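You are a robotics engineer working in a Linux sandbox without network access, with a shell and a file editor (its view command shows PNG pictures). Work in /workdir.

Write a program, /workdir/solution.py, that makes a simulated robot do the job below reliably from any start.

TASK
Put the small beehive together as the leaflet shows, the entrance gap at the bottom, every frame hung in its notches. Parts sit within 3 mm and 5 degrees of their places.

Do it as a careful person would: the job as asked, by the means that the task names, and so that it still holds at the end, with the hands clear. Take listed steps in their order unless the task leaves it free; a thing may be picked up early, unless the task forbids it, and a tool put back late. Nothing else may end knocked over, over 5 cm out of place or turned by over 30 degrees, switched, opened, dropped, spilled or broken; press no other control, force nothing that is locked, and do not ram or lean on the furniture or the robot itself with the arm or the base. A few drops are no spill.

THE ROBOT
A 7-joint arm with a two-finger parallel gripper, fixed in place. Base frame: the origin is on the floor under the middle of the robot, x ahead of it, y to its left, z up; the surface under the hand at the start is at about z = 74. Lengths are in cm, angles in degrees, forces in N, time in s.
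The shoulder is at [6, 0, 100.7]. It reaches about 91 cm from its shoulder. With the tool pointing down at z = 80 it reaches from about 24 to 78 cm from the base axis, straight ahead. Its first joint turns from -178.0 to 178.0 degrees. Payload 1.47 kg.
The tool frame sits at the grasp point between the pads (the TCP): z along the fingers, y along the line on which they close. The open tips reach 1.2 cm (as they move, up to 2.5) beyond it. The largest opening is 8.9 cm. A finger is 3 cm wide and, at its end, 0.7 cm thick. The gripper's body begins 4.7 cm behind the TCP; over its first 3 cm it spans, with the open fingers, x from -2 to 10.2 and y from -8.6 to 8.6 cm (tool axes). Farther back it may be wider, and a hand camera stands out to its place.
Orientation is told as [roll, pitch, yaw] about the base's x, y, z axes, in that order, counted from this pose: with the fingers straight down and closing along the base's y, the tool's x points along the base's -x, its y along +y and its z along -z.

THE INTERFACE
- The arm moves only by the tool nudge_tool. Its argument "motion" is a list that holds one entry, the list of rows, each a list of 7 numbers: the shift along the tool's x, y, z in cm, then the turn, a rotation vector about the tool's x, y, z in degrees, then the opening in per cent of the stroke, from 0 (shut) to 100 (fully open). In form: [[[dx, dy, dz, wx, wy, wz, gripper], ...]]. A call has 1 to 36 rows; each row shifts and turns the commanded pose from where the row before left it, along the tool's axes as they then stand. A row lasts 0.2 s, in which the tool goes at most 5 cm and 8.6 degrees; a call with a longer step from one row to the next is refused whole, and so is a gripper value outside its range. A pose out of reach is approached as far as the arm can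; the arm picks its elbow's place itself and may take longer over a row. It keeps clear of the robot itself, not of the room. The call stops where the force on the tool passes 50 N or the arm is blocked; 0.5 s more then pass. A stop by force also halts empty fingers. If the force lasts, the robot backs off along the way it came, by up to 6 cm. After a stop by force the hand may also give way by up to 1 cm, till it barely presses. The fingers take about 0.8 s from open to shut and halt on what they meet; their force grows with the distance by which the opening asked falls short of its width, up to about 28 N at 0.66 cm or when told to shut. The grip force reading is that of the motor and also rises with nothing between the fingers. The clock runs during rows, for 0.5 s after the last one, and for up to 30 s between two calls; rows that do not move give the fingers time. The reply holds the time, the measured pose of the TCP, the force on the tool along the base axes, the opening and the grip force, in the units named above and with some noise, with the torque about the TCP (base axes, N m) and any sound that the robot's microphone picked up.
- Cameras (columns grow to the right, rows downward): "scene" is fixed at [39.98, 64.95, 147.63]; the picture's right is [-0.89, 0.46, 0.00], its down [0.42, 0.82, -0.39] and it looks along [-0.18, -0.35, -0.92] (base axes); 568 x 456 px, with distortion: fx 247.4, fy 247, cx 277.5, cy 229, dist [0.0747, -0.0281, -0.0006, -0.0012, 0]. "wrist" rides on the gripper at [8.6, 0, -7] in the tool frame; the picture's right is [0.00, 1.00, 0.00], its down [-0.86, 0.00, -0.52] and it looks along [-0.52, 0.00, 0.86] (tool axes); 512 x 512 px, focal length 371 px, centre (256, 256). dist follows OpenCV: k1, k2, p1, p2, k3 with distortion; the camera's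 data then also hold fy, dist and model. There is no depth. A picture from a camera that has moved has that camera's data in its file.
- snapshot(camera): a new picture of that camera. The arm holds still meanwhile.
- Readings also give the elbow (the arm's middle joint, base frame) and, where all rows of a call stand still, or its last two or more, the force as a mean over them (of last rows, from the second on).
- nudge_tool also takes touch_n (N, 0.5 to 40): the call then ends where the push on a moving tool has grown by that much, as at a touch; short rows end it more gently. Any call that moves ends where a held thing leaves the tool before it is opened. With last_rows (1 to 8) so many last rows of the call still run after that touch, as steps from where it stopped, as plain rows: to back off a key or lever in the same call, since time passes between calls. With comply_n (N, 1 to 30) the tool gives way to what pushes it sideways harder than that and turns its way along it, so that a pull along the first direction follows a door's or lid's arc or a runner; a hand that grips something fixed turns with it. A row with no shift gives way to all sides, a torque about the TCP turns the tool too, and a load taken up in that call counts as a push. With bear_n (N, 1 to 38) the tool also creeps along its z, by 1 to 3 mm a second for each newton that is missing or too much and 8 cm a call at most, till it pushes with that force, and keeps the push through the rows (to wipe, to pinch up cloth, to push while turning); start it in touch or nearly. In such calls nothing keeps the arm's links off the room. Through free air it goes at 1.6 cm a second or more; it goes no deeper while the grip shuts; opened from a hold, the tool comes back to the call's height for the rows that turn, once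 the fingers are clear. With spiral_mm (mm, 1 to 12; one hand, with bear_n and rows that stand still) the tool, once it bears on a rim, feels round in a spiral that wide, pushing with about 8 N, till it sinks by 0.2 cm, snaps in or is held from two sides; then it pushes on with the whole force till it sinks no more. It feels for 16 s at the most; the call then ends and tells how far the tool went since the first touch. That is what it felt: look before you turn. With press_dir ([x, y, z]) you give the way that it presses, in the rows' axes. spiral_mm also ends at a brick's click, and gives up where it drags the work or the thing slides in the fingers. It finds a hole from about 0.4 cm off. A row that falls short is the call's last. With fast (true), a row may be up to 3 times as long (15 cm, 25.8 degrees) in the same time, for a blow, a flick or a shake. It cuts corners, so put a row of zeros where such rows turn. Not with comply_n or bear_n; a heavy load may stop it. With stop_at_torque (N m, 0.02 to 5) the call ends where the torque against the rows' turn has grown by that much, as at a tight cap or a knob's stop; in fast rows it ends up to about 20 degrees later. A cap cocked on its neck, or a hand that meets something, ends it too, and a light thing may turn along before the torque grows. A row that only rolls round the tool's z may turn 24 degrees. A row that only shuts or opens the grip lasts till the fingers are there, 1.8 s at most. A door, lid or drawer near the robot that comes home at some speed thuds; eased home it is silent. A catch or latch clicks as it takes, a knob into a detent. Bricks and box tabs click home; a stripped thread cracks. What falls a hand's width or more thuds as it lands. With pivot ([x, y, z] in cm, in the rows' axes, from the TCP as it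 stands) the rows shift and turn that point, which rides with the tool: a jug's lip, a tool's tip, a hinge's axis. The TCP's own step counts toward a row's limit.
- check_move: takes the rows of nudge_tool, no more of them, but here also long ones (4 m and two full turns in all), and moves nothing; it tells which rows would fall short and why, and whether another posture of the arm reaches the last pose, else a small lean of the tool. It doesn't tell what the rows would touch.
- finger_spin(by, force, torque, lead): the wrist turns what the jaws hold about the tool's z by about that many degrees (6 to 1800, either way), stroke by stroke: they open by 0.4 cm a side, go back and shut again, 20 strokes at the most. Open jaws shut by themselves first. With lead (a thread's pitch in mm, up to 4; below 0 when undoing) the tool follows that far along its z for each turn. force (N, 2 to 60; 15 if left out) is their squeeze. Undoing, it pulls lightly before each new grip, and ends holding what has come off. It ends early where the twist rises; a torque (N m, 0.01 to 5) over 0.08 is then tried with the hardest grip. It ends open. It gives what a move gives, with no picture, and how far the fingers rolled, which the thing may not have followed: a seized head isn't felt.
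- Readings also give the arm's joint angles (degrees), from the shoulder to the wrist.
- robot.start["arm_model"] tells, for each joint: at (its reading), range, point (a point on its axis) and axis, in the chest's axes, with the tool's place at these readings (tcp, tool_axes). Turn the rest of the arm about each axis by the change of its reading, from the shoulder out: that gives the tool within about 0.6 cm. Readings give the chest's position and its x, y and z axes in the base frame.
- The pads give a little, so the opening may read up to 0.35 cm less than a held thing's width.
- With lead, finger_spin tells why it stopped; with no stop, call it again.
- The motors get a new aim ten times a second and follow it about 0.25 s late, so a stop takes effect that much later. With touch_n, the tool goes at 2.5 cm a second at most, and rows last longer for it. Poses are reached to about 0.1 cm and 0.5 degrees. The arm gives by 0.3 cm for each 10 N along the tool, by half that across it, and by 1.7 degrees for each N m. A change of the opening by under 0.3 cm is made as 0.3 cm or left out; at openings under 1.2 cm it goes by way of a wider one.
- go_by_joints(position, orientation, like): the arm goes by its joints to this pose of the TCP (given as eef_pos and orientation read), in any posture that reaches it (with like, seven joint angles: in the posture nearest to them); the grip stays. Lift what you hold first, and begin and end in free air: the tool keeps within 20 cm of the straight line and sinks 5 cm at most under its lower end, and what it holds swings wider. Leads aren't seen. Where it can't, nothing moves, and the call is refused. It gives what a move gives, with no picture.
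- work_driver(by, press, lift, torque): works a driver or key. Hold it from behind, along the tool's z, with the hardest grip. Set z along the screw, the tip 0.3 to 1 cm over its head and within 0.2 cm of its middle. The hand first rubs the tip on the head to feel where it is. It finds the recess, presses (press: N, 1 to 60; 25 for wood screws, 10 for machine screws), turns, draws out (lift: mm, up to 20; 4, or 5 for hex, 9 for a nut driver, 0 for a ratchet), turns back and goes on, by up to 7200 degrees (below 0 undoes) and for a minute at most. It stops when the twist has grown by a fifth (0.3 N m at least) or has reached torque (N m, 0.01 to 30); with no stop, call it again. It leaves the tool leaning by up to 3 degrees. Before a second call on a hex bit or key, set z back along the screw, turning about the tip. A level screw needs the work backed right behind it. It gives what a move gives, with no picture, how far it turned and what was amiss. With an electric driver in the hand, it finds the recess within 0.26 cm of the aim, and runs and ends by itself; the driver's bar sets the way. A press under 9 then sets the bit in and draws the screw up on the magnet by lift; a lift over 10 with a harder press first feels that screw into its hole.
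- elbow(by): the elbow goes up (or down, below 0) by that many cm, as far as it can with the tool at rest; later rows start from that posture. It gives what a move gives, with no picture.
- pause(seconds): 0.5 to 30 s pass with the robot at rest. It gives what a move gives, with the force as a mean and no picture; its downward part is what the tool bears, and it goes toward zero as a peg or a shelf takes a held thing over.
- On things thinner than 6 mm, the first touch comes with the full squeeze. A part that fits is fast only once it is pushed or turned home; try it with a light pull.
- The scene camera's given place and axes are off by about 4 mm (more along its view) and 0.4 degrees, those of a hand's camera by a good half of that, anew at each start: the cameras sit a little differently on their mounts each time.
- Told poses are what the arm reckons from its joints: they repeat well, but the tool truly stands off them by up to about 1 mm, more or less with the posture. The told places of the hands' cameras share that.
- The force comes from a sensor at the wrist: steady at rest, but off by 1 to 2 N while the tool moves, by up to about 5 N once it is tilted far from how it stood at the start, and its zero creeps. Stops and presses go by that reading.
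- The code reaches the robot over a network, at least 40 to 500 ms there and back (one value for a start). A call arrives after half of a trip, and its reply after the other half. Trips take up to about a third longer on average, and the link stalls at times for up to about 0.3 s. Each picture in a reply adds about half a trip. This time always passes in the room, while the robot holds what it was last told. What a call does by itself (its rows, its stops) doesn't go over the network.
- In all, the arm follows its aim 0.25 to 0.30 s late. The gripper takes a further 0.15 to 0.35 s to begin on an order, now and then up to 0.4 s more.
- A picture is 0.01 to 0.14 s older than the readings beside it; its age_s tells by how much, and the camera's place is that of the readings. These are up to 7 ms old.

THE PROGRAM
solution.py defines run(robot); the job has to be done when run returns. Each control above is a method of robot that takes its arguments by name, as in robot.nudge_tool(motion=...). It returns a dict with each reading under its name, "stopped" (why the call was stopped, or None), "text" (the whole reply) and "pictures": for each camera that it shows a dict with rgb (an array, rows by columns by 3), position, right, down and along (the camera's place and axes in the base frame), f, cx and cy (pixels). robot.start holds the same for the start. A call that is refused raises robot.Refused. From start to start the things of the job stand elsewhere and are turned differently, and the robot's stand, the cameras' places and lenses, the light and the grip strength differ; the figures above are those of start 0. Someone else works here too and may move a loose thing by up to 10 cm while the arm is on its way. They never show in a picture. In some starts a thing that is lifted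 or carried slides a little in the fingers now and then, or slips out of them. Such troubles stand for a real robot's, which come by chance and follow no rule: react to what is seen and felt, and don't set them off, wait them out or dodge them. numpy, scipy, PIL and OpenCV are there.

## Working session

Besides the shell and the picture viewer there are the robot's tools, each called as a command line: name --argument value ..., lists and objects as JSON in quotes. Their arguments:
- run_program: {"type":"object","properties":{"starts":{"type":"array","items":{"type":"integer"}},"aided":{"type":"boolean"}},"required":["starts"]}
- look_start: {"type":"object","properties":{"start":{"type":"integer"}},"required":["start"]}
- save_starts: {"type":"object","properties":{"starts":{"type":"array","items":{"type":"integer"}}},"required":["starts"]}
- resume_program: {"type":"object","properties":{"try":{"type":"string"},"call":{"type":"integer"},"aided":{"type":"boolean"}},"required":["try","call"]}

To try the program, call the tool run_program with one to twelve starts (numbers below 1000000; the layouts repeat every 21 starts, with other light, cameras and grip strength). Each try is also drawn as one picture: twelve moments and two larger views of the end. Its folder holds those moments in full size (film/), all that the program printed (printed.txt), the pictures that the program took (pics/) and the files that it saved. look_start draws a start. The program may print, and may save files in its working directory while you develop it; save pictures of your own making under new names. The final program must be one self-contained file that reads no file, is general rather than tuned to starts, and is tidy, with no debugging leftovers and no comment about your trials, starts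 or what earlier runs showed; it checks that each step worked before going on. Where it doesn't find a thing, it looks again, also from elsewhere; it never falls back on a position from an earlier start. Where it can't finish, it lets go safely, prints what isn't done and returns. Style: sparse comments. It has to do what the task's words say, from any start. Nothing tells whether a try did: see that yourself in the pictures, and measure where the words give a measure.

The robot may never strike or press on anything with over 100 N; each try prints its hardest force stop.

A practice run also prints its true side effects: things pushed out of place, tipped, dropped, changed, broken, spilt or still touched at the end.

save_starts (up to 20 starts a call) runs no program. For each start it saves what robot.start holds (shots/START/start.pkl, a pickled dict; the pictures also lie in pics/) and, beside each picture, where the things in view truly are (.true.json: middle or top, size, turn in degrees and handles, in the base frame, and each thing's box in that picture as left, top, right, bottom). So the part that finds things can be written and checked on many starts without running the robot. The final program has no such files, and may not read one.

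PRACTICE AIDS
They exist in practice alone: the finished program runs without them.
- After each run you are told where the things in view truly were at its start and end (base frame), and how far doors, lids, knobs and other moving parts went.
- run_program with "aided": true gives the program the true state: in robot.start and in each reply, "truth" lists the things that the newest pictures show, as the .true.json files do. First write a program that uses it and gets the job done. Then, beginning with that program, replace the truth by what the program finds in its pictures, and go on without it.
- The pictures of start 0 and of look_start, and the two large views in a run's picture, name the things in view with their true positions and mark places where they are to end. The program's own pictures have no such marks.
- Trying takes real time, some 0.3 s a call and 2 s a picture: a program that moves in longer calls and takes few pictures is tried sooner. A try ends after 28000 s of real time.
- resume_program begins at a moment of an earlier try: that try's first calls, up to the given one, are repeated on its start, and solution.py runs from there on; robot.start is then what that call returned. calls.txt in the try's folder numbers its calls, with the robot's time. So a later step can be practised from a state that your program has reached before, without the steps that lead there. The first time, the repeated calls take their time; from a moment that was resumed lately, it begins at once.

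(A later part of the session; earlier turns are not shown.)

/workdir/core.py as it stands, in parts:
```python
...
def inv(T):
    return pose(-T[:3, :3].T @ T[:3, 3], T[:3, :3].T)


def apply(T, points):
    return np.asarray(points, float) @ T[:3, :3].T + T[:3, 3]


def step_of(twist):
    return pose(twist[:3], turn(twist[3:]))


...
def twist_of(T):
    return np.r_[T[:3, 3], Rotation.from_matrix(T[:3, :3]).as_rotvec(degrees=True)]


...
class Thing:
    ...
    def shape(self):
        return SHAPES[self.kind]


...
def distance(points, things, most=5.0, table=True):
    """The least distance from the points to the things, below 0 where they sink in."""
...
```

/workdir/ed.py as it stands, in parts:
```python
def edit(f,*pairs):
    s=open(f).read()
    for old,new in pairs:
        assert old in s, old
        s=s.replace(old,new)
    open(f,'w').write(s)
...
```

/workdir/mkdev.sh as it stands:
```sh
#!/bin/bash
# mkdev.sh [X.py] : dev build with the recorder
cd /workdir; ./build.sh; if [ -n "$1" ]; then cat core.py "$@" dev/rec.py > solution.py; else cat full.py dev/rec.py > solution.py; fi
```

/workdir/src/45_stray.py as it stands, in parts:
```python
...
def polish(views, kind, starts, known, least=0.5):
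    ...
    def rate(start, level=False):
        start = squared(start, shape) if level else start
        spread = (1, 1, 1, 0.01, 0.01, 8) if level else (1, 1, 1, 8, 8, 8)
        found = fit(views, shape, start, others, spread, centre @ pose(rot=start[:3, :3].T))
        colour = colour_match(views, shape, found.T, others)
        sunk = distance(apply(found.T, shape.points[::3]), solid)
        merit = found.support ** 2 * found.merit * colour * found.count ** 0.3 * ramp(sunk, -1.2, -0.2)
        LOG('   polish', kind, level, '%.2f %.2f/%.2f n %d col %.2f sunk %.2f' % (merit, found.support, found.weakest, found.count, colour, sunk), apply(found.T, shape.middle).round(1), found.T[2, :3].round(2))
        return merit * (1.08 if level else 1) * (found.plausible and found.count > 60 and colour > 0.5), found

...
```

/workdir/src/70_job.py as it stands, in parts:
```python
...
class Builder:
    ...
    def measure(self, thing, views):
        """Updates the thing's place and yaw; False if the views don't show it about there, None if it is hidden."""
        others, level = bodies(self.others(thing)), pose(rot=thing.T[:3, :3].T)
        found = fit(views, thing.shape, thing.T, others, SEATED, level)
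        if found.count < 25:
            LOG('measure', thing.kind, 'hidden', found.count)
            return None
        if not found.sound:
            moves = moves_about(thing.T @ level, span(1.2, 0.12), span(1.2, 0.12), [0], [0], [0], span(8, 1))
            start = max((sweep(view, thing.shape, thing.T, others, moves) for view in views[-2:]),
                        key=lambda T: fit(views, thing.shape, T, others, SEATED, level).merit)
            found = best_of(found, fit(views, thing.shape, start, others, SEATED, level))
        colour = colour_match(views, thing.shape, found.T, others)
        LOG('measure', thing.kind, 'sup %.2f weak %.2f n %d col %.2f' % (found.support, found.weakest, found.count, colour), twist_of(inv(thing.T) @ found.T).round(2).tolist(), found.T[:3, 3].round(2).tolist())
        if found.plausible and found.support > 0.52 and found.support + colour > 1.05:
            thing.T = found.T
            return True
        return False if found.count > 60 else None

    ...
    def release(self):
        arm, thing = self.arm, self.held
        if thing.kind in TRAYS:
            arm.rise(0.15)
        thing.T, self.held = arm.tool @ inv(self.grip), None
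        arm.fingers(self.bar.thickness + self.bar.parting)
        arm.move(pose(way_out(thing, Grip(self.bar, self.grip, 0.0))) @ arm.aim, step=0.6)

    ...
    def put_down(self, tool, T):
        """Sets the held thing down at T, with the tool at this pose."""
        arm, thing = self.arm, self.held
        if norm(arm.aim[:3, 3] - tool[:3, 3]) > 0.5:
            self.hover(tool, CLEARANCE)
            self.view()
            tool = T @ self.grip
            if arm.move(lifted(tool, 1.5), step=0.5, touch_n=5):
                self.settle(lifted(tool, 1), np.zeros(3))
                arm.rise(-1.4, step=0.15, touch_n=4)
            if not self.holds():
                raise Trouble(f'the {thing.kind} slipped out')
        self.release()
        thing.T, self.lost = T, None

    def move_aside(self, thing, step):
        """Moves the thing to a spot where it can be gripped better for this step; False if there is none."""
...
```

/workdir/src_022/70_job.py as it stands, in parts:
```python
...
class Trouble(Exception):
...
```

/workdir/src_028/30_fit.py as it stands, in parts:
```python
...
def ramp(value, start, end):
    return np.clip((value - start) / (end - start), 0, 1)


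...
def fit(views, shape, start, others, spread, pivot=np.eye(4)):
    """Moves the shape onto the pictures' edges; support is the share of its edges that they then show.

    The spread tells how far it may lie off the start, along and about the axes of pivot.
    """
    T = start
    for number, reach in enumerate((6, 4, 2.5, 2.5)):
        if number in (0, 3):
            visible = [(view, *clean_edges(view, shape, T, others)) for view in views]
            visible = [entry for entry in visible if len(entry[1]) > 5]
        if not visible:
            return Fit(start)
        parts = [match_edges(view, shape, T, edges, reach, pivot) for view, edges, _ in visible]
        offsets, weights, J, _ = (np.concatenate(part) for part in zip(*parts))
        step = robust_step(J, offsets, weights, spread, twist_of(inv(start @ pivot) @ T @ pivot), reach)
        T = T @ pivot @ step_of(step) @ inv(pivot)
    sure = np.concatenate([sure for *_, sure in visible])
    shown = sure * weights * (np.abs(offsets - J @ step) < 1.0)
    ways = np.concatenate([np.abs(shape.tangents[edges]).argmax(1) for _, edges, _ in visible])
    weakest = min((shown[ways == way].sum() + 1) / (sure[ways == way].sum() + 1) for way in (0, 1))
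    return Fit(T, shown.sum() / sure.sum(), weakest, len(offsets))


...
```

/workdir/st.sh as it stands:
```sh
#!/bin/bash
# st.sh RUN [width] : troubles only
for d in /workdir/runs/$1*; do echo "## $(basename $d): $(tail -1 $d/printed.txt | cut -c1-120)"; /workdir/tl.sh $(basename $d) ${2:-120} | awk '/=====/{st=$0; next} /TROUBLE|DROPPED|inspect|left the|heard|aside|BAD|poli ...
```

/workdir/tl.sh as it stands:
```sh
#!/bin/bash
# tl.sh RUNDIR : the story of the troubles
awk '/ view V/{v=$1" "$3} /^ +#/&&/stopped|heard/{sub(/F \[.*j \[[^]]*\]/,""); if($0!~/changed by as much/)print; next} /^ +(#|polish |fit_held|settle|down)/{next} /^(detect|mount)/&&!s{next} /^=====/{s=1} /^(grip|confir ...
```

```bash
cd /workdir; ls runs/033_start4 | head -20; ls runs/033_start4/film; ./tl.sh 033_start4 150 | tail -40
```

```text
V000.pkl
V001.pkl
V002.pkl
V003.pkl
V004.pkl
V005.pkl
V006.pkl
V007.pkl
V008.pkl
V009.pkl
V010.pkl
V011.pkl
V012.pkl
V013.pkl
V014.pkl
V015.pkl
V016.pkl
V017.pkl
V018.pkl
V019.pkl
00_0s.png
01_45s.png
02_101s.png
03_168s.png
04_280s.png
05_388s.png
06_603s.png
07_787s.png
08_969s.png
09_1192s.png
10_1399s.png
11_1721s.png
[#592 V110] detect bung 1.28 [37.58 58.39 74.  ] 0.0
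[#609 V114] ===== bung (0, 0, 21.6)
[#633 V119] touch [0.03, 0.02, -0.05, -0.25, -0.19, -0.21] [-0.2, -0.5, 0.2] [0.09, -0.04, 0.01]
[#633 V119] tap 0.08 
[#642 V120] ===== roof (0, 0, 20.7)
[#647 V121] drag [-8.62, -6.58, 0.19]
[#671 V125] polished roof 0.0 0.12/0.13 [82.04  3.   77.22] [0.056 0.052 0.997]
[#671 V125] detect roof 1.61 [82.23  2.65 74.  ] 144.3
[#681 V127] PRACTICE SLIP
[#681 V127] TROUBLE the way was cut short (practice slip)
[#681 V127] DROPPED roof [ 56.5  33.2 108.8]
[#703 V131] polished roof 0.0 0.22/0.14 [ 56.73  33.11 100.33] [-0.007 -0.018  1.   ]
[#703 V131] polished roof 4.15 0.77/0.66 [75.22 24.26 78.86] [0.029 0.014 0.999]
[#719 V135] ===== roof (0, 0, 20.7)
[#723 V136] TROUBLE the fingers missed the roof
[#748 V140] polished roof 5.9 0.82/0.80 [75.28 24.26 78.87] [0. 0. 1.]
[#748 V140] ===== roof (0, 0, 20.7)
[#753 V141] TROUBLE the fingers missed the roof
[#778 V145] polished roof 5.02 0.79/0.73 [75.29 24.25 78.84] [ 0. -0.  1.]
[#778 V145] ===== roof (0, 0, 20.7)
[#783 V146] TROUBLE the fingers missed the roof
[#808 V150] polished roof 4.62 0.77/0.71 [75.28 24.26 78.84] [ 0. -0.  1.]
[#808 V150] ===== roof (0, 0, 20.7)
[#813 V151] TROUBLE the fingers missed the roof
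[#838 V155] polished roof 5.58 0.81/0.77 [75.28 24.26 78.85] [-0. -0.  1.]
[#838 V155] ===== roof (0, 0, 20.7)
[#843 V156] TROUBLE the fingers missed the roof
[#868 V160] polished roof 5.56 0.81/0.77 [75.28 24.24 78.85] [0. 0. 1.]
[#868 V160] ===== roof (0, 0, 20.7)
[#873 V161] TROUBLE the fingers missed the roof
[#898 V165] polished roof 1.79 0.69/0.66 [75.84 24.41 78.66] [-1.000e-03  1.000e-03  1.028e+00]
[#898 V165] polished roof 8.41 0.81/0.77 [75.27 24.25 77.05] [ 0. -0. -1.]
[#898 V165] ===== roof (0, 0, 20.7)
[#898 V165] aside roof 0 []
[#898 V165] TROUBLE there was no room to take the roof
[#925 V169] polished roof 7.41 0.77/0.75 [77.57 22.75 77.03] [-0.  0. -1.]
[#925 V169] ===== roof (0, 0, 20.7)
[#925 V169] aside roof 0 []
[#925 V169] TROUBLE there was no room to take the roof
[#925 V169] cpu 159
```

```bash
cd /workdir; cp -r src src_033; cat > /tmp/e1.py <<'EOF'
from ed import edit
edit('src/30_fit.py',
 ("        T = T @ pivot @ step_of(step) @ inv(pivot)\n", "        T = step_of(twist_of(T @ pivot @ step_of(step) @ inv(pivot)))\n"))
edit('src/70_job.py',
 ("        if found.plausible and found.support > 0.52 and found.support + colour > 1.05:\n",
  "        if found.plausible and found.merit > 0.95 and found.support + max(colour, found.weakest - 0.15) > 1.05:\n"),
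 ("""                raise Trouble(f'the {thing.kind} slipped out')
        self.release()
        thing.T, self.lost = T, None
""", """                raise Trouble(f'the {thing.kind} slipped out')
            self.lost = None
        self.release()
        thing.T = T
"""))
edit('src/45_stray.py',
 ("""        sunk = distance(apply(found.T, shape.points[::3]), solid)
        merit = found.support ** 2 * found.merit * colour * found.count ** 0.3 * ramp(sunk, -1.2, -0.2)
""", """        sunk, afloat = (distance(apply(found.T, shape.points[::3]), things) for things in (solid, known))
        merit = found.support ** 2 * found.merit * colour * found.count ** 0.3
        merit *= ramp(sunk, -1.2, -0.2) * (1 - 0.6 * ramp(afloat, 0.7, 1.5))
"""))
EOF
PYTHONPATH=. python /tmp/e1.py; cat ed.py; cat dev/rec.py; cat dev/slip.py; grep -h "measure " runs/02[5-9]*/log.txt runs/03*/log.txt | grep sup | awk '{for(i=1;i<=NF;i++){if($i=="sup")s=$(i+1); if($i=="weak")w=$(i+1); if($i=="col")c=$(i+1)}; if(s+w>=0.95 && s+c<1.2) print}' | cut -c1-150 | sort | head -40
```

```text
def edit(f,*pairs):
    s=open(f).read()
    for old,new in pairs:
        assert old in s, old
        s=s.replace(old,new)
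    open(f,'w').write(s)
def between(f,a,b,new):
    s=open(f).read(); i=s.index(a); j=s.index(b,i) if b else len(s)
    open(f,'w').write(s[:i]+new+s[j:])

import pickle as _pk, time as _tm
_log = open('log.txt', 'w')
def LOG(*a): print(*a, file=_log, flush=True)
class _Rec:
    def __init__(s, r): s._r = r; s.start = r.start; s.Refused = r.Refused; s.n = 0; s.last = r.start; s.calls = 0
    def __getattr__(s, name):
        def f(**k):
            s.calls += 1
            try: rep = getattr(s._r, name)(**k)
            except s.Refused as e:
                LOG('   #%d REFUSED' % s.calls, name, e); raise
            if name == 'snapshot':
                d = dict(rep); d['arm'] = {a: b for a, b in s.last.items() if a not in ('pictures', 'truth')}
                _pk.dump(d, open('V%03d.pkl' % s.n, 'wb')); LOG('   #%d view V%03d' % (s.calls, s.n)); s.n += 1
            elif 'eef_pos' in rep:
                s.last = rep
                extra = [l for l in rep['text'].split('\n') if l.split(':')[0] not in ('time','eef_pos','orientation','ft_force','torque','width','grasp_force','joint angles','elbow','chest position','chest axes',"joints allow a turn about the tool's z of")]
                if name != 'pause' or extra: LOG('   #%d' % s.calls, name[:5], len(k['motion'][0]) if 'motion' in k else '', rep['time'], rep['eef_pos'], rep['orientation'], 'F', rep['ft_force'], rep['torque'], 'w', rep['width'], rep['grasp_force'], 'j', [round(j) for j in rep['joint angles']], extra or '')
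            return rep
        return f
_run = run
def run(robot):
    t = _tm.process_time()
    try: _run(_Rec(robot))
    except Exception:
        import traceback; LOG(traceback.format_exc()); print(traceback.format_exc()[-600:])
    finally: LOG('cpu', round(_tm.process_time() - t))
_fits = []
def _wrap(name):
    f = getattr(Builder, name)
    def g(self, *a, **k):
        thing = self.held if name == 'measure_grip' else a[0]
        v = a[0] if name == 'measure_grip' else a[1][-1]
        before = v.tool @ inv(self.grip) if name == 'measure_grip' else thing.T
        r = f(self, *a, **k)
        _fits.append(dict(n=v.n, what=name, kind=thing.kind, before=before, after=thing.T, mount=self.arm.mount, grip=self.grip, bar=self.bar and (self.bar.thickness, self.bar.depth), others=[(t.kind, t.T) for t in self.others(thing)]))
        _pk.dump(_fits, open('fits.pkl', 'wb'))
        return r
    setattr(Builder, name, g)
_wrap('measure'); _wrap('measure_grip')
_view = Arm.view
def _v(self):
    v = _view(self); v.n = self.robot.n - 1
    return v
Arm.view = _v

# practice only: lets go of chosen things in mid-carry, or lays them down in a chosen way

_send = Arm.send
def _slip_send(self, steps, **options):
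    n = getattr(self, 'slip_in', None)
    if n is None or options or len(steps) <= n:
        if n is not None and not options: self.slip_in -= len(steps)
        return _send(self, steps, **options)
    self.slip_in = None
    if n: _send(self, steps[:n])
    keep, self.opening = self.opening, self.width + 2.5
    _send(self, [steps[n]] + [np.zeros(6)] * 4)
    self.opening = keep
    _send(self, [np.zeros(6)] * 6)
    self.stopped = 'practice slip'
    LOG('PRACTICE SLIP')
Arm.send = _slip_send
_bring = Builder.bring
_count = collections.Counter()
def _slip_bring(self, step, yaw):
    _count[step.kind] += 1
    part = SLIPS.get((step.kind, _count[step.kind]))
    if part == 'r':
        _r = np.random.default_rng(int(abs(self.arm.robot.start['eef_pos'][0]) * 100) + sum(map(ord, step.kind)))
        part = _r.random() if _r.random() < SLIPS['p'] else None
    if part is not None:
        start = to_polar(self.arm.aim)
        start[3] = 180 - self.arm.joints[6] + wrap(start[3] - 180 + self.arm.joints[6])
        T = self.goal(step, yaw) @ self.grip
        legs = route(start, within_reach(to_polar(T), T[2, 3] + step.lift + 2.5), self.room)
        self.arm.slip_in = int(len(legs[0]) + part * len(legs[1]))
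    return _bring(self, step, yaw)
Builder.bring = _slip_bring
measure brood box sup 0.52 weak 0.49 n 31 col 0.00 [-0.12, 0.62, -0.0, -0.0, -0.0, -2.16] [52.45, -10.21, 76.8]
measure brood box sup 0.59 weak 0.40 n 28 col 0.00 [0.07, 0.61, -0.0, -0.0, 0.0, -1.34] [52.46, -10.03, 76.8]
measure brood box sup 0.62 weak 0.59 n 38 col 0.00 [0.06, 0.62, 0.05, 0.13, -1.05, -1.15] [52.45, -10.03, 76.85]
measure brood box sup 1.00 weak 1.00 n 126 col 0.17 [-0.0, 0.21, -0.0, 0.03, 0.0, -1.11] [53.07, -10.08, 76.8]
measure entrance block sup 0.51 weak 0.47 n 114 col 0.00 [-0.19, 1.07, 0.02, -0.16, -0.09, 5.23] [43.57, -11.04, 77.98]
measure floor sup 0.49 weak 0.96 n 48 col 0.47 [-0.02, 0.0, -0.0, 0.0, -0.0, 0.16] [52.3, 35.29, 74.0]
measure floor sup 0.54 weak 0.81 n 65 col 0.62 [-0.02, -0.01, -0.0, 0.0, -0.0, 0.26] [52.44, 35.31, 73.98]
measure floor sup 0.60 weak 1.00 n 53 col 0.32 [-0.06, 0.05, -0.0, 0.0, -0.0, 0.51] [52.41, 35.4, 73.99]
measure floor sup 0.67 weak 0.72 n 131 col 0.36 [-0.01, -0.0, -0.02, 0.0, -0.02, 0.3] [50.8, 33.25, 73.97]
measure floor sup 0.68 weak 0.91 n 131 col 0.36 [-0.02, -0.04, -0.01, 0.0, -0.01, 0.26] [50.77, 33.26, 73.98]
measure floor sup 0.71 weak 0.70 n 171 col 0.45 [-0.01, -0.03, -0.02, 0.0, -0.02, -0.08] [51.34, 38.07, 73.98]
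measure floor sup 0.73 weak 0.56 n 160 col 0.36 [-0.01, -0.02, -0.02, 0.01, -0.02, 0.15] [50.77, 33.26, 73.97]
measure floor sup 0.79 weak 0.91 n 153 col 0.33 [0.0, 0.0, -0.01, 0.0, 0.01, -0.01] [48.74, 42.75, 74.0]
measure honey box sup 1.00 weak 1.00 n 12 col 0.00 [-0.56, -0.72, -0.0, -0.0, -0.02, -1.38] [51.8, 38.17, 87.1]
measure roof sup 0.64 weak 0.53 n 256 col 0.51 [-0.11, 0.02, -0.1, 0.01, 0.03, -0.07] [75.2, 24.2, 75.76]
```

```bash
cd /workdir; sed -i 's/found.weakest - 0.15) > 1.05/found.weakest - 0.2) > 1.05/' src/70_job.py; ./mkdev.sh; python -c "import solution" 2>&1 | tail -3; rm -f log.txt; cat g.py | head -30; cat dims.py | sed -n 1,30p
```

```text
import sys,pickle,glob,numpy as np,cv2
from show import grid
# g.py run cols scale v0 v1 ...
run=sys.argv[1]; run=glob.glob('runs/'+run+'*')[0] if not run.startswith('runs') else run
ims=[]
for n in sys.argv[4:]:
    for k in (range(int(n.split('-')[0]),int(n.split('-')[1])+1) if '-' in n else [int(n)]):
        p=pickle.load(open(f'{run}/V{k:03d}.pkl','rb'))['pictures']; im=list(p.values())[0]['rgb'].copy()
        im=cv2.resize(im,(512,512)) if im.shape[:2]!=(512,512) else im
        cv2.putText(im,str(k),(5,25),0,.9,(255,0,255),2); ims.append(im)
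grid(ims,int(sys.argv[2]),'v/a.png',float(sys.argv[3]))
from core import *
import core
core.LOG=LOG=lambda *a: print(*a) if core.__dict__.get("VERB") else None
import pickle,sys
from show import grid
from scipy import sparse
def load(n,run='runs/006_start3',mount=np.eye(4)):
    if isinstance(n,(int,np.integer)): n='V%03d'%n
    r=pickle.load(open(f'{run}/{n}.pkl','rb')); a=r['arm']
    tool=pose(a['eef_pos'],Rotation.from_euler('xyz',a['orientation'],degrees=True).as_matrix()@np.diag([-1.,1,-1]))
    return View(r['pictures']['wrist'],tool,a['width'],mount)
def draw(view,bodies,scale=2,gain=1):
    im=cv2.resize(np.clip(view.rgb*gain,0,255).astype(np.uint8),None,fx=scale,fy=scale,interpolation=cv2.INTER_CUBIC)
    for i,(s,T) in enumerate(bodies):
        pts,pa=clean_edges(view,s,T,bodies[:i]+bodies[i+1:])
        for u in outline(view,s,T,pts)[1]: cv2.circle(im,tuple(np.round(((u+.5)*scale-.5)*8).astype(int)),8 if scale>1 else 5,(255,0,255),-1,cv2.LINE_AA,3)
    return im
def bundle(V,B,names,reaches,freedims=True,perview=0.03,quiet=False,zs=None,far=70):
    keys={}; eye=np.eye(4); told=[v.camera.copy() for v in V]; adj=[np.eye(4) for v in V]
    zs=[T[2,3] for s,T in B]
    for it,reach in enumerate(reaches):
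        obs=[]
        for vi,v in enumerate(V):
            v.camera=told[vi]@adj[vi]@eye
            for bi,(s,T) in enumerate(B):
                if norm(T[:3,3]-v.camera[:3,3])>far: continue
                pts,pa=clean_edges(v,s,T,[tuple(b) for b in B[:bi]+B[bi+1:]])
                if len(pts)<10: continue
                p,px,n,_=outline(v,s,T,pts); off,w=find_edges(v,px,n,reach)
                Jb,Jc=jacobians(v,T,s.points[pts],p,n)
```

run_program --starts '[49,50,51,52,53,54,55,56,57,58,59,60]'

```text
start 49: the program ran to its end; ended at 1251 s after 656 calls; force stops 0; side effects: none; picture: runs/034_start49/film.png
truly, at the start (base frame, cm): hive floor middle [50.4, 32.1, 76.0], turned -53.0 degrees; entrance block middle [38.8, 21.7, 75.4], turned -44.0 degrees; brood box middle [41.3, 53.1, 79.6], turned -134.0 degrees; deep frame middle [21.3, 46.1, 79.2], turned -46.0 degrees; deep frame middle [23.7, 43.6, 79.2], turned -46.0 degrees; deep frame middle [26.1, 41.2, 79.2], turned -46.0 degrees; deep frame middle [28.5, 38.8, 79.2], turned -46.0 degrees; deep frame middle [30.8, 36.4, 79.2], turned -46.0 degrees; queen excluder middle [14.7, 61.5, 74.5], turned -114.0 degrees; honey box middle [71.7, 20.1, 78.2], turned -51.0 degrees; shallow frame middle [50.9, 12.1, 77.4], turned -51.0 degrees; shallow frame middle [53.0, 9.4, 77.4], turned -51.0 degrees; shallow frame middle [55.1, 6.8, 77.4], turned -51.0 degrees; shallow frame middle [57.3, 4.1, 77.4], turned -51.0 degrees; shallow frame middle [59.4, 1.5, 77.4], turned -51.0 degrees; crown board middle [74.9, -10.0, 74.5], turned -27.0 degrees
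truly, at the end (base frame, cm): hive floor middle [50.5, 32.2, 76.0], turned -53.0 degrees; brood box middle [51.7, 33.2, 82.4], turned 127.0 degrees; honey box middle [51.7, 33.2, 91.3], turned -53.0 degrees; hive roof middle [51.8, 33.3, 97.7], turned 127.0 degrees; leaflet middle [78.8, 43.8, 87.3], turned -46.0 degrees
The hive is put together.

start 50: the program ran to its end; ended at 1092 s after 649 calls; force stops 0; side effects: none; picture: runs/034_start50/film.png
truly, at the start (base frame, cm): hive floor middle [61.1, -8.3, 76.0], turned 27.0 degrees; entrance block middle [42.6, -15.5, 75.4], turned -114.0 degrees; brood box middle [61.9, 18.2, 79.6], turned 170.0 degrees; deep frame middle [39.5, 13.4, 79.2], turned -88.0 degrees; deep frame middle [39.6, 10.0, 79.2], turned -88.0 degrees; deep frame middle [39.8, 6.6, 79.2], turned -88.0 degrees; deep frame middle [39.9, 3.2, 79.2], turned -88.0 degrees; deep frame middle [40.0, -0.2, 79.2], turned -88.0 degrees; queen excluder middle [39.3, 32.4, 74.5], turned 103.0 degrees; honey box middle [56.4, -33.0, 78.2], turned -91.0 degrees; shallow frame middle [38.8, -29.1, 77.4], turned -90.0 degrees; shallow frame middle [38.8, -32.5, 77.4], turned -90.0 degrees; shallow frame middle [38.8, -35.9, 77.4], turned -90.0 degrees; shallow frame middle [38.7, -39.3, 77.4], turned -90.0 degrees; shallow frame middle [38.7, -42.7, 77.4], turned -90.0 degrees; crown board middle [42.3, -57.8, 74.5], turned -62.0 degrees
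truly, at the end (base frame, cm): hive floor middle [61.1, -8.3, 76.0], turned 27.0 degrees; brood box middle [60.4, -7.1, 82.4], turned -153.0 degrees; honey box middle [60.4, -7.2, 91.3], turned 27.0 degrees; hive roof middle [60.5, -7.2, 97.7], turned 27.0 degrees; leaflet middle [85.2, -21.8, 87.3], turned -91.0 degrees
The hive is put together.

start 51: the program ran to its end; ended at 1183 s after 656 calls; force stops 0; side effects: none; picture: runs/034_start51/film.png
truly, at the start (base frame, cm): hive floor middle [51.6, 24.0, 76.0], turned -44.0 degrees; entrance block middle [36.2, 15.2, 75.4], turned 107.0 degrees; brood box middle [42.2, 50.1, 79.6], turned -25.0 degrees; deep frame middle [22.6, 38.1, 79.2], turned -48.0 degrees; deep frame middle [24.9, 35.6, 79.2], turned -48.0 degrees; deep frame middle [27.2, 33.0, 79.2], turned -48.0 degrees; deep frame middle [29.5, 30.5, 79.2], turned -48.0 degrees; deep frame middle [31.7, 28.0, 79.2], turned -48.0 degrees; queen excluder middle [10.7, 53.8, 74.5], turned 72.0 degrees; honey box middle [74.7, 16.2, 78.2], turned -44.0 degrees; shallow frame middle [58.1, 8.3, 77.4], turned -53.0 degrees; shallow frame middle [60.2, 5.6, 77.4], turned -53.0 degrees; shallow frame middle [62.2, 2.9, 77.4], turned -53.0 degrees; shallow frame middle [64.2, 0.2, 77.4], turned -53.0 degrees; shallow frame middle [66.3, -2.6, 77.4], turned -53.0 degrees; crown board middle [75.0, -18.1, 74.5], turned 131.0 degrees
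truly, at the end (base frame, cm): hive floor middle [51.7, 24.1, 76.0], turned -44.0 degrees; brood box middle [52.7, 25.3, 82.4], turned -44.0 degrees; honey box middle [52.7, 25.3, 91.3], turned -44.0 degrees; hive roof middle [52.8, 25.3, 97.7], turned -44.0 degrees
The hive is put together.

start 52: the program ran to its end; ended at 1132 s after 691 calls; force stops 0; side effects: none; picture: runs/034_start52/film.png
truly, at the start (base frame, cm): hive floor middle [44.3, -22.3, 76.0], turned -8.0 degrees; entrance block middle [59.7, -25.0, 75.4], turned -85.0 degrees; brood box middle [58.0, 5.6, 79.6], turned 110.0 degrees; deep frame middle [34.3, 5.8, 79.2], turned -71.0 degrees; deep frame middle [35.4, 2.5, 79.2], turned -71.0 degrees; deep frame middle [36.5, -0.7, 79.2], turned -71.0 degrees; deep frame middle [37.6, -3.9, 79.2], turned -71.0 degrees; deep frame middle [38.7, -7.1, 79.2], turned -71.0 degrees; queen excluder middle [35.1, 21.4, 74.5], turned 90.0 degrees; honey box middle [53.4, -46.5, 78.2], turned -83.0 degrees; shallow frame middle [32.4, -37.7, 77.4], turned -76.0 degrees; shallow frame middle [33.1, -41.0, 77.4], turned -76.0 degrees; shallow frame middle [33.9, -44.3, 77.4], turned -76.0 degrees; shallow frame middle [34.7, -47.6, 77.4], turned -76.0 degrees; shallow frame middle [35.5, -50.9, 77.4], turned -76.0 degrees; crown board middle [35.1, -69.6, 74.5], turned -177.0 degrees
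truly, at the end (base frame, cm): hive floor middle [44.4, -22.2, 76.0], turned -8.0 degrees; brood box middle [44.6, -20.7, 82.4], turned 172.0 degrees; honey box middle [44.6, -20.7, 91.3], turned -8.0 degrees; hive roof middle [44.6, -20.6, 97.7], turned -8.0 degrees; frame holder middle [36.5, -0.7, 75.1], turned -71.0 degrees
The hive is put together.

start 53: the program ran to its end; ended at 1333 s after 673 calls; force stops 0; side effects: none; picture: runs/034_start53/film.png
truly, at the start (base frame, cm): hive floor middle [51.6, -10.1, 76.0], turned -88.0 degrees; entrance block middle [36.5, -12.4, 75.4], turned 68.0 degrees; brood box middle [60.8, 15.0, 79.6], turned 167.0 degrees; deep frame middle [39.5, 16.3, 79.2], turned -90.0 degrees; deep frame middle [39.5, 12.9, 79.2], turned -90.0 degrees; deep frame middle [39.5, 9.5, 79.2], turned -90.0 degrees; deep frame middle [39.5, 6.1, 79.2], turned -90.0 degrees; deep frame middle [39.5, 2.7, 79.2], turned -90.0 degrees; queen excluder middle [40.0, 30.7, 74.5], turned -89.0 degrees; honey box middle [59.5, -32.2, 78.2], turned -90.0 degrees; shallow frame middle [40.1, -30.2, 77.4], turned -96.0 degrees; shallow frame middle [39.7, -33.6, 77.4], turned -96.0 degrees; shallow frame middle [39.4, -37.0, 77.4], turned -96.0 degrees; shallow frame middle [39.0, -40.3, 77.4], turned -96.0 degrees; shallow frame middle [38.6, -43.7, 77.4], turned -96.0 degrees; crown board middle [41.6, -58.3, 74.5], turned -25.0 degrees
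truly, at the end (base frame, cm): hive floor middle [51.7, -10.1, 76.0], turned -88.0 degrees; brood box middle [53.3, -10.0, 82.4], turned 92.0 degrees; honey box middle [53.2, -10.0, 91.3], turned -88.0 degrees; hive roof middle [53.3, -10.1, 97.7], turned -88.0 degrees; leaflet middle [83.4, -19.2, 87.3], turned -85.0 degrees; frame holder middle [39.5, 9.5, 75.1], turned -90.0 degrees
The hive is put together.

start 54: the program ran to its end; ended at 1031 s after 644 calls; force stops 0; side effects: none; picture: runs/034_start54/film.png
truly, at the start (base frame, cm): hive floor middle [63.0, -6.4, 76.0], turned 110.0 degrees; entrance block middle [41.1, -8.7, 75.4], turned -57.0 degrees; brood box middle [78.7, 27.0, 79.6], turned 41.0 degrees; deep frame middle [38.5, 18.0, 79.2], turned -73.0 degrees; deep frame middle [39.4, 14.8, 79.2], turned -73.0 degrees; deep frame middle [40.4, 11.5, 79.2], turned -73.0 degrees; deep frame middle [41.4, 8.3, 79.2], turned -73.0 degrees; deep frame middle [42.4, 5.0, 79.2], turned -73.0 degrees; queen excluder middle [35.9, 38.4, 74.5], turned 95.0 degrees; honey box middle [59.5, -30.5, 78.2], turned -90.0 degrees; shallow frame middle [39.2, -19.8, 77.4], turned -95.0 degrees; shallow frame middle [38.9, -23.2, 77.4], turned -95.0 degrees; shallow frame middle [38.6, -26.6, 77.4], turned -95.0 degrees; shallow frame middle [38.3, -29.9, 77.4], turned -95.0 degrees; shallow frame middle [38.0, -33.3, 77.4], turned -95.0 degrees; crown board middle [40.0, -47.3, 74.5], turned -90.0 degrees
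truly, at the end (base frame, cm): hive floor middle [63.1, -6.4, 76.0], turned 110.0 degrees; brood box middle [61.7, -7.0, 82.4], turned 110.0 degrees; honey box middle [61.8, -7.0, 91.3], turned -70.0 degrees; hive roof middle [61.9, -7.0, 97.7], turned -70.0 degrees; leaflet middle [85.9, -12.0, 87.3], turned -90.0 degrees
The hive is put together.

start 55: the program ran to its end; ended at 1173 s after 662 calls; force stops 0; side effects: none; picture: runs/034_start55/film.png
truly, at the start (base frame, cm): hive floor middle [55.5, 23.0, 76.0], turned -45.0 degrees; entrance block middle [42.9, 11.1, 75.4], turned -13.0 degrees; brood box middle [45.9, 42.8, 79.6], turned 135.0 degrees; deep frame middle [25.2, 33.1, 79.2], turned -42.0 degrees; deep frame middle [27.7, 30.8, 79.2], turned -42.0 degrees; deep frame middle [30.2, 28.5, 79.2], turned -42.0 degrees; deep frame middle [32.8, 26.2, 79.2], turned -42.0 degrees; deep frame middle [35.3, 23.9, 79.2], turned -42.0 degrees; queen excluder middle [17.9, 51.0, 74.5], turned 156.0 degrees; honey box middle [78.7, 15.2, 78.2], turned -45.0 degrees; shallow frame middle [58.9, 6.8, 77.4], turned -38.0 degrees; shallow frame middle [61.5, 4.7, 77.4], turned -38.0 degrees; shallow frame middle [64.2, 2.6, 77.4], turned -38.0 degrees; shallow frame middle [66.9, 0.5, 77.4], turned -38.0 degrees; shallow frame middle [69.5, -1.6, 77.4], turned -38.0 degrees; crown board middle [80.4, -16.5, 74.5], turned -37.0 degrees
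truly, at the end (base frame, cm): hive floor middle [55.6, 23.0, 76.0], turned -45.0 degrees; entrance block middle [52.1, 19.6, 76.5], turned -45.0 degrees; brood box middle [56.7, 24.2, 82.4], turned -45.0 degrees; honey box middle [56.7, 24.2, 91.3], turned -45.0 degrees; hive roof middle [56.7, 24.2, 97.7], turned -45.0 degrees; frame holder middle [64.2, 2.6, 75.1], turned -38.0 degrees; leaflet middle [87.4, 37.3, 87.3], turned -50.0 degrees
The hive is put together.

start 56: the program ran to its end; ended at 1013 s after 648 calls; force stops 0; side effects: none; picture: runs/034_start56/film.png
truly, at the start (base frame, cm): hive floor middle [45.4, -9.1, 76.0], turned 101.0 degrees; entrance block middle [29.0, -7.2, 75.4], turned 113.0 degrees; brood box middle [59.9, 19.9, 79.6], turned 90.0 degrees; deep frame middle [32.0, 19.6, 79.2], turned -65.0 degrees; deep frame middle [33.4, 16.5, 79.2], turned -65.0 degrees; deep frame middle [34.9, 13.4, 79.2], turned -65.0 degrees; deep frame middle [36.3, 10.4, 79.2], turned -65.0 degrees; deep frame middle [37.7, 7.3, 79.2], turned -65.0 degrees; queen excluder middle [33.0, 39.9, 74.5], turned 93.0 degrees; honey box middle [55.6, -30.3, 78.2], turned -177.0 degrees; shallow frame middle [32.2, -23.4, 77.4], turned -91.0 degrees; shallow frame middle [32.2, -26.8, 77.4], turned -91.0 degrees; shallow frame middle [32.2, -30.2, 77.4], turned -91.0 degrees; shallow frame middle [32.1, -33.6, 77.4], turned -91.0 degrees; shallow frame middle [32.1, -37.0, 77.4], turned -91.0 degrees; crown board middle [45.0, -53.5, 74.5], turned -83.0 degrees
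truly, at the end (base frame, cm): hive floor middle [45.5, -9.1, 76.0], turned 101.0 degrees; brood box middle [44.1, -9.5, 82.4], turned -79.0 degrees; honey box middle [44.2, -9.5, 91.3], turned 101.0 degrees; hive roof middle [44.2, -9.4, 97.7], turned -79.0 degrees
The hive is put together.

start 57: the program ran to its end; ended at 1204 s after 669 calls; force stops 0; side effects: none; picture: runs/034_start57/film.png
truly, at the start (base frame, cm): hive floor middle [44.4, -14.8, 76.0], turned -175.0 degrees; entrance block middle [25.3, -16.4, 75.4], turned -93.0 degrees; brood box middle [56.9, 10.1, 79.6], turned 54.0 degrees; deep frame middle [33.7, 14.4, 79.2], turned -87.0 degrees; deep frame middle [33.8, 11.0, 79.2], turned -87.0 degrees; deep frame middle [34.0, 7.6, 79.2], turned -87.0 degrees; deep frame middle [34.2, 4.2, 79.2], turned -87.0 degrees; deep frame middle [34.3, 0.8, 79.2], turned -87.0 degrees; queen excluder middle [34.6, 36.0, 74.5], turned -7.0 degrees; honey box middle [56.8, -37.6, 78.2], turned -86.0 degrees; shallow frame middle [33.5, -29.2, 77.4], turned -95.0 degrees; shallow frame middle [33.2, -32.6, 77.4], turned -95.0 degrees; shallow frame middle [32.9, -36.0, 77.4], turned -95.0 degrees; shallow frame middle [32.7, -39.4, 77.4], turned -95.0 degrees; shallow frame middle [32.4, -42.8, 77.4], turned -95.0 degrees; crown board middle [34.4, -57.9, 74.5], turned -99.0 degrees
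truly, at the end (base frame, cm): hive floor middle [44.4, -14.9, 76.0], turned -175.0 degrees; brood box middle [44.6, -16.5, 82.4], turned 5.0 degrees; honey box middle [44.7, -16.5, 91.3], turned 5.0 degrees; hive roof middle [44.7, -16.6, 97.7], turned 5.0 degrees; frame holder middle [32.9, -36.0, 75.1], turned -95.0 degrees
The hive is put together.

start 58: the program ran to its end; ended at 1093 s after 647 calls; force stops 0; side effects: none; picture: runs/034_start58/film.png
truly, at the start (base frame, cm): hive floor middle [55.1, -18.8, 76.0], turned 2.0 degrees; entrance block middle [34.4, -21.9, 75.4], turned 21.0 degrees; brood box middle [52.1, 2.8, 79.6], turned -86.0 degrees; deep frame middle [32.9, 4.5, 79.2], turned -98.0 degrees; deep frame middle [32.4, 1.1, 79.2], turned -98.0 degrees; deep frame middle [31.9, -2.2, 79.2], turned -98.0 degrees; deep frame middle [31.4, -5.6, 79.2], turned -98.0 degrees; deep frame middle [30.9, -9.0, 79.2], turned -98.0 degrees; queen excluder middle [37.9, 29.5, 74.5], turned -103.0 degrees; honey box middle [52.3, -40.1, 78.2], turned -90.0 degrees; shallow frame middle [32.2, -33.1, 77.4], turned -89.0 degrees; shallow frame middle [32.3, -36.5, 77.4], turned -89.0 degrees; shallow frame middle [32.4, -39.9, 77.4], turned -89.0 degrees; shallow frame middle [32.4, -43.3, 77.4], turned -89.0 degrees; shallow frame middle [32.5, -46.7, 77.4], turned -89.0 degrees; crown board middle [34.5, -61.6, 74.5], turned -94.0 degrees
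truly, at the end (base frame, cm): hive floor middle [55.1, -18.8, 76.0], turned 2.0 degrees; brood box middle [55.0, -17.4, 82.4], turned 2.0 degrees; honey box middle [55.0, -17.4, 91.3], turned 2.0 degrees; hive roof middle [55.0, -17.4, 97.7], turned 2.0 degrees; leaflet middle [79.5, -17.1, 87.3], turned -87.0 degrees
The hive is put together.

start 59: the program ran to its end; ended at 1016 s after 635 calls; force stops 0; side effects: none; picture: runs/034_start59/film.png
truly, at the start (base frame, cm): hive floor middle [50.5, 36.8, 76.0], turned -38.0 degrees; entrance block middle [38.8, 29.7, 75.4], turned 140.0 degrees; brood box middle [39.4, 61.6, 79.6], turned -54.0 degrees; deep frame middle [20.9, 48.0, 79.2], turned -51.0 degrees; deep frame middle [23.1, 45.4, 79.2], turned -51.0 degrees; deep frame middle [25.3, 42.7, 79.2], turned -51.0 degrees; deep frame middle [27.4, 40.1, 79.2], turned -51.0 degrees; deep frame middle [29.6, 37.5, 79.2], turned -51.0 degrees; queen excluder middle [11.0, 65.0, 74.5], turned 34.0 degrees; honey box middle [74.2, 26.5, 78.2], turned -139.0 degrees; shallow frame middle [50.3, 15.0, 77.4], turned -38.0 degrees; shallow frame middle [53.0, 12.9, 77.4], turned -38.0 degrees; shallow frame middle [55.6, 10.8, 77.4], turned -38.0 degrees; shallow frame middle [58.3, 8.7, 77.4], turned -38.0 degrees; shallow frame middle [61.0, 6.6, 77.4], turned -38.0 degrees; crown board middle [72.3, -3.8, 74.5], turned -37.0 degrees
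truly, at the end (base frame, cm): hive floor middle [50.6, 36.9, 76.0], turned -38.0 degrees; brood box middle [51.4, 38.1, 82.4], turned 142.0 degrees; honey box middle [51.4, 38.1, 91.3], turned -38.0 degrees; hive roof middle [51.4, 38.1, 97.7], turned -38.0 degrees; leaflet middle [71.4, 60.2, 87.3], turned -46.0 degrees
The hive is put together.

start 60: the program ran to its end; ended at 1057 s after 651 calls; force stops 0; side effects: none; picture: runs/034_start60/film.png
truly, at the start (base frame, cm): hive floor middle [52.1, 36.8, 76.0], turned -43.0 degrees; entrance block middle [36.6, 23.3, 75.4], turned -109.0 degrees; brood box middle [37.6, 58.0, 79.6], turned 121.0 degrees; deep frame middle [24.2, 41.8, 79.2], turned -71.0 degrees; deep frame middle [25.3, 38.6, 79.2], turned -71.0 degrees; deep frame middle [26.4, 35.4, 79.2], turned -71.0 degrees; deep frame middle [27.5, 32.2, 79.2], turned -71.0 degrees; deep frame middle [28.6, 28.9, 79.2], turned -71.0 degrees; queen excluder middle [7.5, 53.2, 74.5], turned 132.0 degrees; honey box middle [69.3, 20.5, 78.2], turned -38.0 degrees; shallow frame middle [52.5, 12.0, 77.4], turned -56.0 degrees; shallow frame middle [54.3, 9.1, 77.4], turned -56.0 degrees; shallow frame middle [56.2, 6.3, 77.4], turned -56.0 degrees; shallow frame middle [58.1, 3.5, 77.4], turned -56.0 degrees; shallow frame middle [60.0, 0.7, 77.4], turned -56.0 degrees; crown board middle [70.4, -11.6, 74.5], turned -43.0 degrees
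truly, at the end (base frame, cm): hive floor middle [52.1, 36.9, 76.0], turned -43.0 degrees; brood box middle [53.1, 38.1, 82.4], turned -43.0 degrees; honey box middle [53.2, 38.1, 91.3], turned -43.0 degrees; hive roof middle [53.2, 38.2, 97.7], turned -43.0 degrees; leaflet middle [71.8, 54.9, 87.3], turned -45.0 degrees
The hive is put together.
```

```bash
cd /workdir; ./st.sh 034 130 14; for d in runs/034*; do echo $(basename $d) $(grep -h "^tap" $d/log.txt | awk '{printf "%s ",$2}'); done; grep -h "^check" runs/034*/log.txt | awk '{print}' | sort | cut -c1-90 | awk 'NR%3==0'
```

```text
## 034_start49: The hive is put together.
## 034_start50: The hive is put together.
[#162 V033] ===== deep frame (-3, 0, 4.6)
   #180 nudge 11 305.6 [39.84, 3.22, 88.92] [0.0, 0.3, -178.0]  ['stopped in row 5: the held thing left the tool; the commanded po
[#179 V035] TROUBLE the deep frame did not come up
[#179 V035] DROPPED deep frame [39.8  3.2 88.9]
[#200 V039] polished deep frame 6.39 0.89/1.00 [39.92  3.15 79.28] [0. 0. 1.]
## 034_start51: The hive is put together.
## 034_start52: The hive is put together.
[#306 V057] ===== excluder (0, 0, 14.0)
   #318 nudge 18 534.2 [29.64, 20.9, 96.5] [0.1, 0.1, -94.1]  ['stopped in row 5: the held thing left the tool; the commanded pose
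[#316 V059] TROUBLE the way was cut short (stopped in row 5: the held thing left the tool; the commanded pose is now the measured 
[#316 V059] DROPPED excluder [29.6 20.9 96.5]
[#337 V063] polished excluder 0.0 0.35/0.23 [36.41 19.59 74.48] [ 0.008 -0.013  1.   ]
[#337 V063] detect excluder 1.33 [28.8  20.51 73.97] 82.8
[#576 V107] ===== bung (0, 0, 21.6)
[#601 V112] tap 0.37 BAD
## 034_start53: The hive is put together.
[#500 V092] ===== crown board (0, 0, 21.6)
[#505 V093] TROUBLE the fingers did not get down beside the crown board
[#529 V097] polished crown board 0.34 0.46/0.44 [ 42.25 -58.94  74.2 ] [-0.028  0.038 -0.999]
[#529 V097] detect crown board 2.01 [ 43.32 -60.73  73.99] 155.2
## 034_start54: The hive is put together.
[#526 V098] ===== bung (0, 0, 21.6)
[#551 V103] tap 0.37 BAD
[#551 V103] tap 0.29 BAD
[#566 V104] ===== roof (0, 0, 20.7)
[#570 V105] TROUBLE the fingers missed the roof
[#595 V109] polished roof 0.0 0.37/0.05 [ 63.41 -53.89  77.03] [ 0.008 -0.007  1.   ]
[#595 V109] detect roof 1.58 [ 69.04 -57.32  74.  ] 148.5
[#595 V109] ===== roof (0, 0, 20.7)
[#595 V109] aside roof 10 [[0.0, 0.0, 1.0]]
## 034_start55: The hive is put together.
[#547 V101] ===== bung (0, 0, 21.6)
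[#571 V106] tap 0.31 BAD
[#571 V106] tap 0.25 BAD
## 034_start56: The hive is put together.
## 034_start57: The hive is put together.
[#106 V022] ===== brood box (0, 0, 2.8)
[#132 V026] TROUBLE the fingers missed the brood box
[#157 V030] polished brood box 0.0 0.08/0.07 [56.96 10.18 79.46] [0.001 0.012 1.   ]
[#157 V030] detect brood box 0.93 [59.4   4.36 74.  ] 52.5
## 034_start58: The hive is put together.
[#310 V060] ===== honey box (0, 0, 13.1)
   #322 nudge 5 545.2 [58.97, -40.37, 85.71] [0.1, 0.0, 89.6]  ['stopped in row 5: the held thing left the tool; the commanded pos
[#321 V062] TROUBLE the honey box did not come up
[#321 V062] DROPPED honey box [ 59.  -40.4  85.7]
[#342 V066] polished honey box 17.42 0.94/0.94 [ 51.6  -40.27  78.22] [ 0. -0.  1.]
[#342 V066] ===== honey box (0, 0, 13.1)
[#342 V066] aside shallow frame 0 []
[#342 V066] aside shallow frame 0 []
[#342 V066] aside shallow frame 0 []
[#342 V066] aside shallow frame 0 []
[#342 V066] aside shallow frame 0 []
## 034_start59: The hive is put together.
## 034_start60: The hive is put together.
034_start49 0.01 0.01 0.01 0.01 0.01 0.02 0.01 -0.01 0.01 0.03 0.08
034_start50 0.01 0.0 0.0 0.01 -0.0 0.0 0.02 0.02 0.0 0.02 0.08
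034_start51 -0.02 -0.01 -0.02 -0.02 -0.01 -0.02 -0.03 -0.02 -0.02 -0.0 0.07
034_start52 0.06 0.07 0.08 0.06 0.07 0.06 0.06 0.06 0.04 0.08 0.37 0.14
034_start53 -0.01 -0.04 -0.03 -0.03 -0.02 -0.03 -0.03 -0.04 -0.04 0.0 0.05
034_start54 -0.02 0.01 -0.01 0.01 -0.0 0.02 0.0 0.0 0.01 -0.01 0.37 0.29 0.02
034_start55 -0.01 -0.01 0.0 -0.01 -0.01 0.01 -0.01 0.01 0.0 -0.03 0.31 0.25 0.03
034_start56 0.0 -0.01 -0.0 0.01 0.01 -0.0 0.01 0.01 -0.01 -0.02 0.07
034_start57 -0.0 -0.01 -0.01 -0.01 -0.02 -0.02 0.0 -0.03 -0.02 -0.03 0.07
034_start58 -0.11 -0.1 -0.12 -0.12 -0.16 -0.09 -0.07 -0.11 -0.1 -0.12 -0.04
034_start59 0.02 0.02 0.02 0.04 0.03 0.05 0.01 0.02 0.03 0.03 0.09
034_start60 0.01 0.03 0.03 0.03 0.02 0.05 0.03 0.03 0.05 0.06 0.11
check brood box [-0.03, -0.09, 0.0, 0.02, -0.07, 0.13] ok
check brood box [-0.05, 0.05, -0.0, 0.02, 0.08, -0.04] ok
check brood box [0.0, -0.1, 0.04, -0.04, -0.02, -0.09] ok
check brood box [0.11, 0.07, 0.01, 0.02, -0.11, -0.14] ok
check crown board [-0.02, 0.08, -0.01, -0.01, -0.0, 0.11] ok
check crown board [-0.04, -0.06, -0.02, -0.02, 0.01, -0.02] ok
check crown board [0.01, -0.09, -0.01, 0.01, -0.03, 0.25] ok
check crown board [0.02, 0.03, 0.0, -0.0, -0.01, 0.11] ok
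check entrance block [-0.0, -0.06, 0.0, 0.0, 0.0, -0.05] ok
check entrance block [0.0, -0.01, -0.0, -0.0, -0.0, 0.01] ok
check entrance block [0.0, 0.02, -0.0, -0.0, -0.0, -0.07] ok
check entrance block [0.0, 0.07, -0.0, -0.0, -0.0, -0.05] ok
check excluder [-0.0, 0.04, -0.03, 0.02, -0.06, -0.1] ok
check excluder [-0.02, 0.06, -0.03, 0.01, -0.02, -0.03] ok
check excluder [-0.05, 0.05, -0.01, 0.01, -0.02, -0.14] ok
check excluder [0.11, 0.01, -0.01, -0.02, -0.03, 0.03] ok
check honey box [-0.03, -0.03, -0.03, 0.03, 0.13, -0.27] ok
check honey box [-0.1, -0.02, -0.06, 0.07, -0.01, -0.18] ok
check honey box [-0.16, -0.01, -0.01, -0.06, 0.09, -0.04] ok
check honey box [0.05, -0.02, -0.01, -0.05, 0.06, -0.24] ok
check roof [-0.03, 0.0, -0.04, 0.08, 0.04, -0.13] ok
check roof [-0.07, 0.01, 0.01, 0.04, -0.02, -0.22] ok
check roof [0.02, -0.02, 0.04, 0.04, 0.03, -0.13] ok
check roof [0.05, 0.07, -0.04, -0.06, -0.04, 0.07] ok
```

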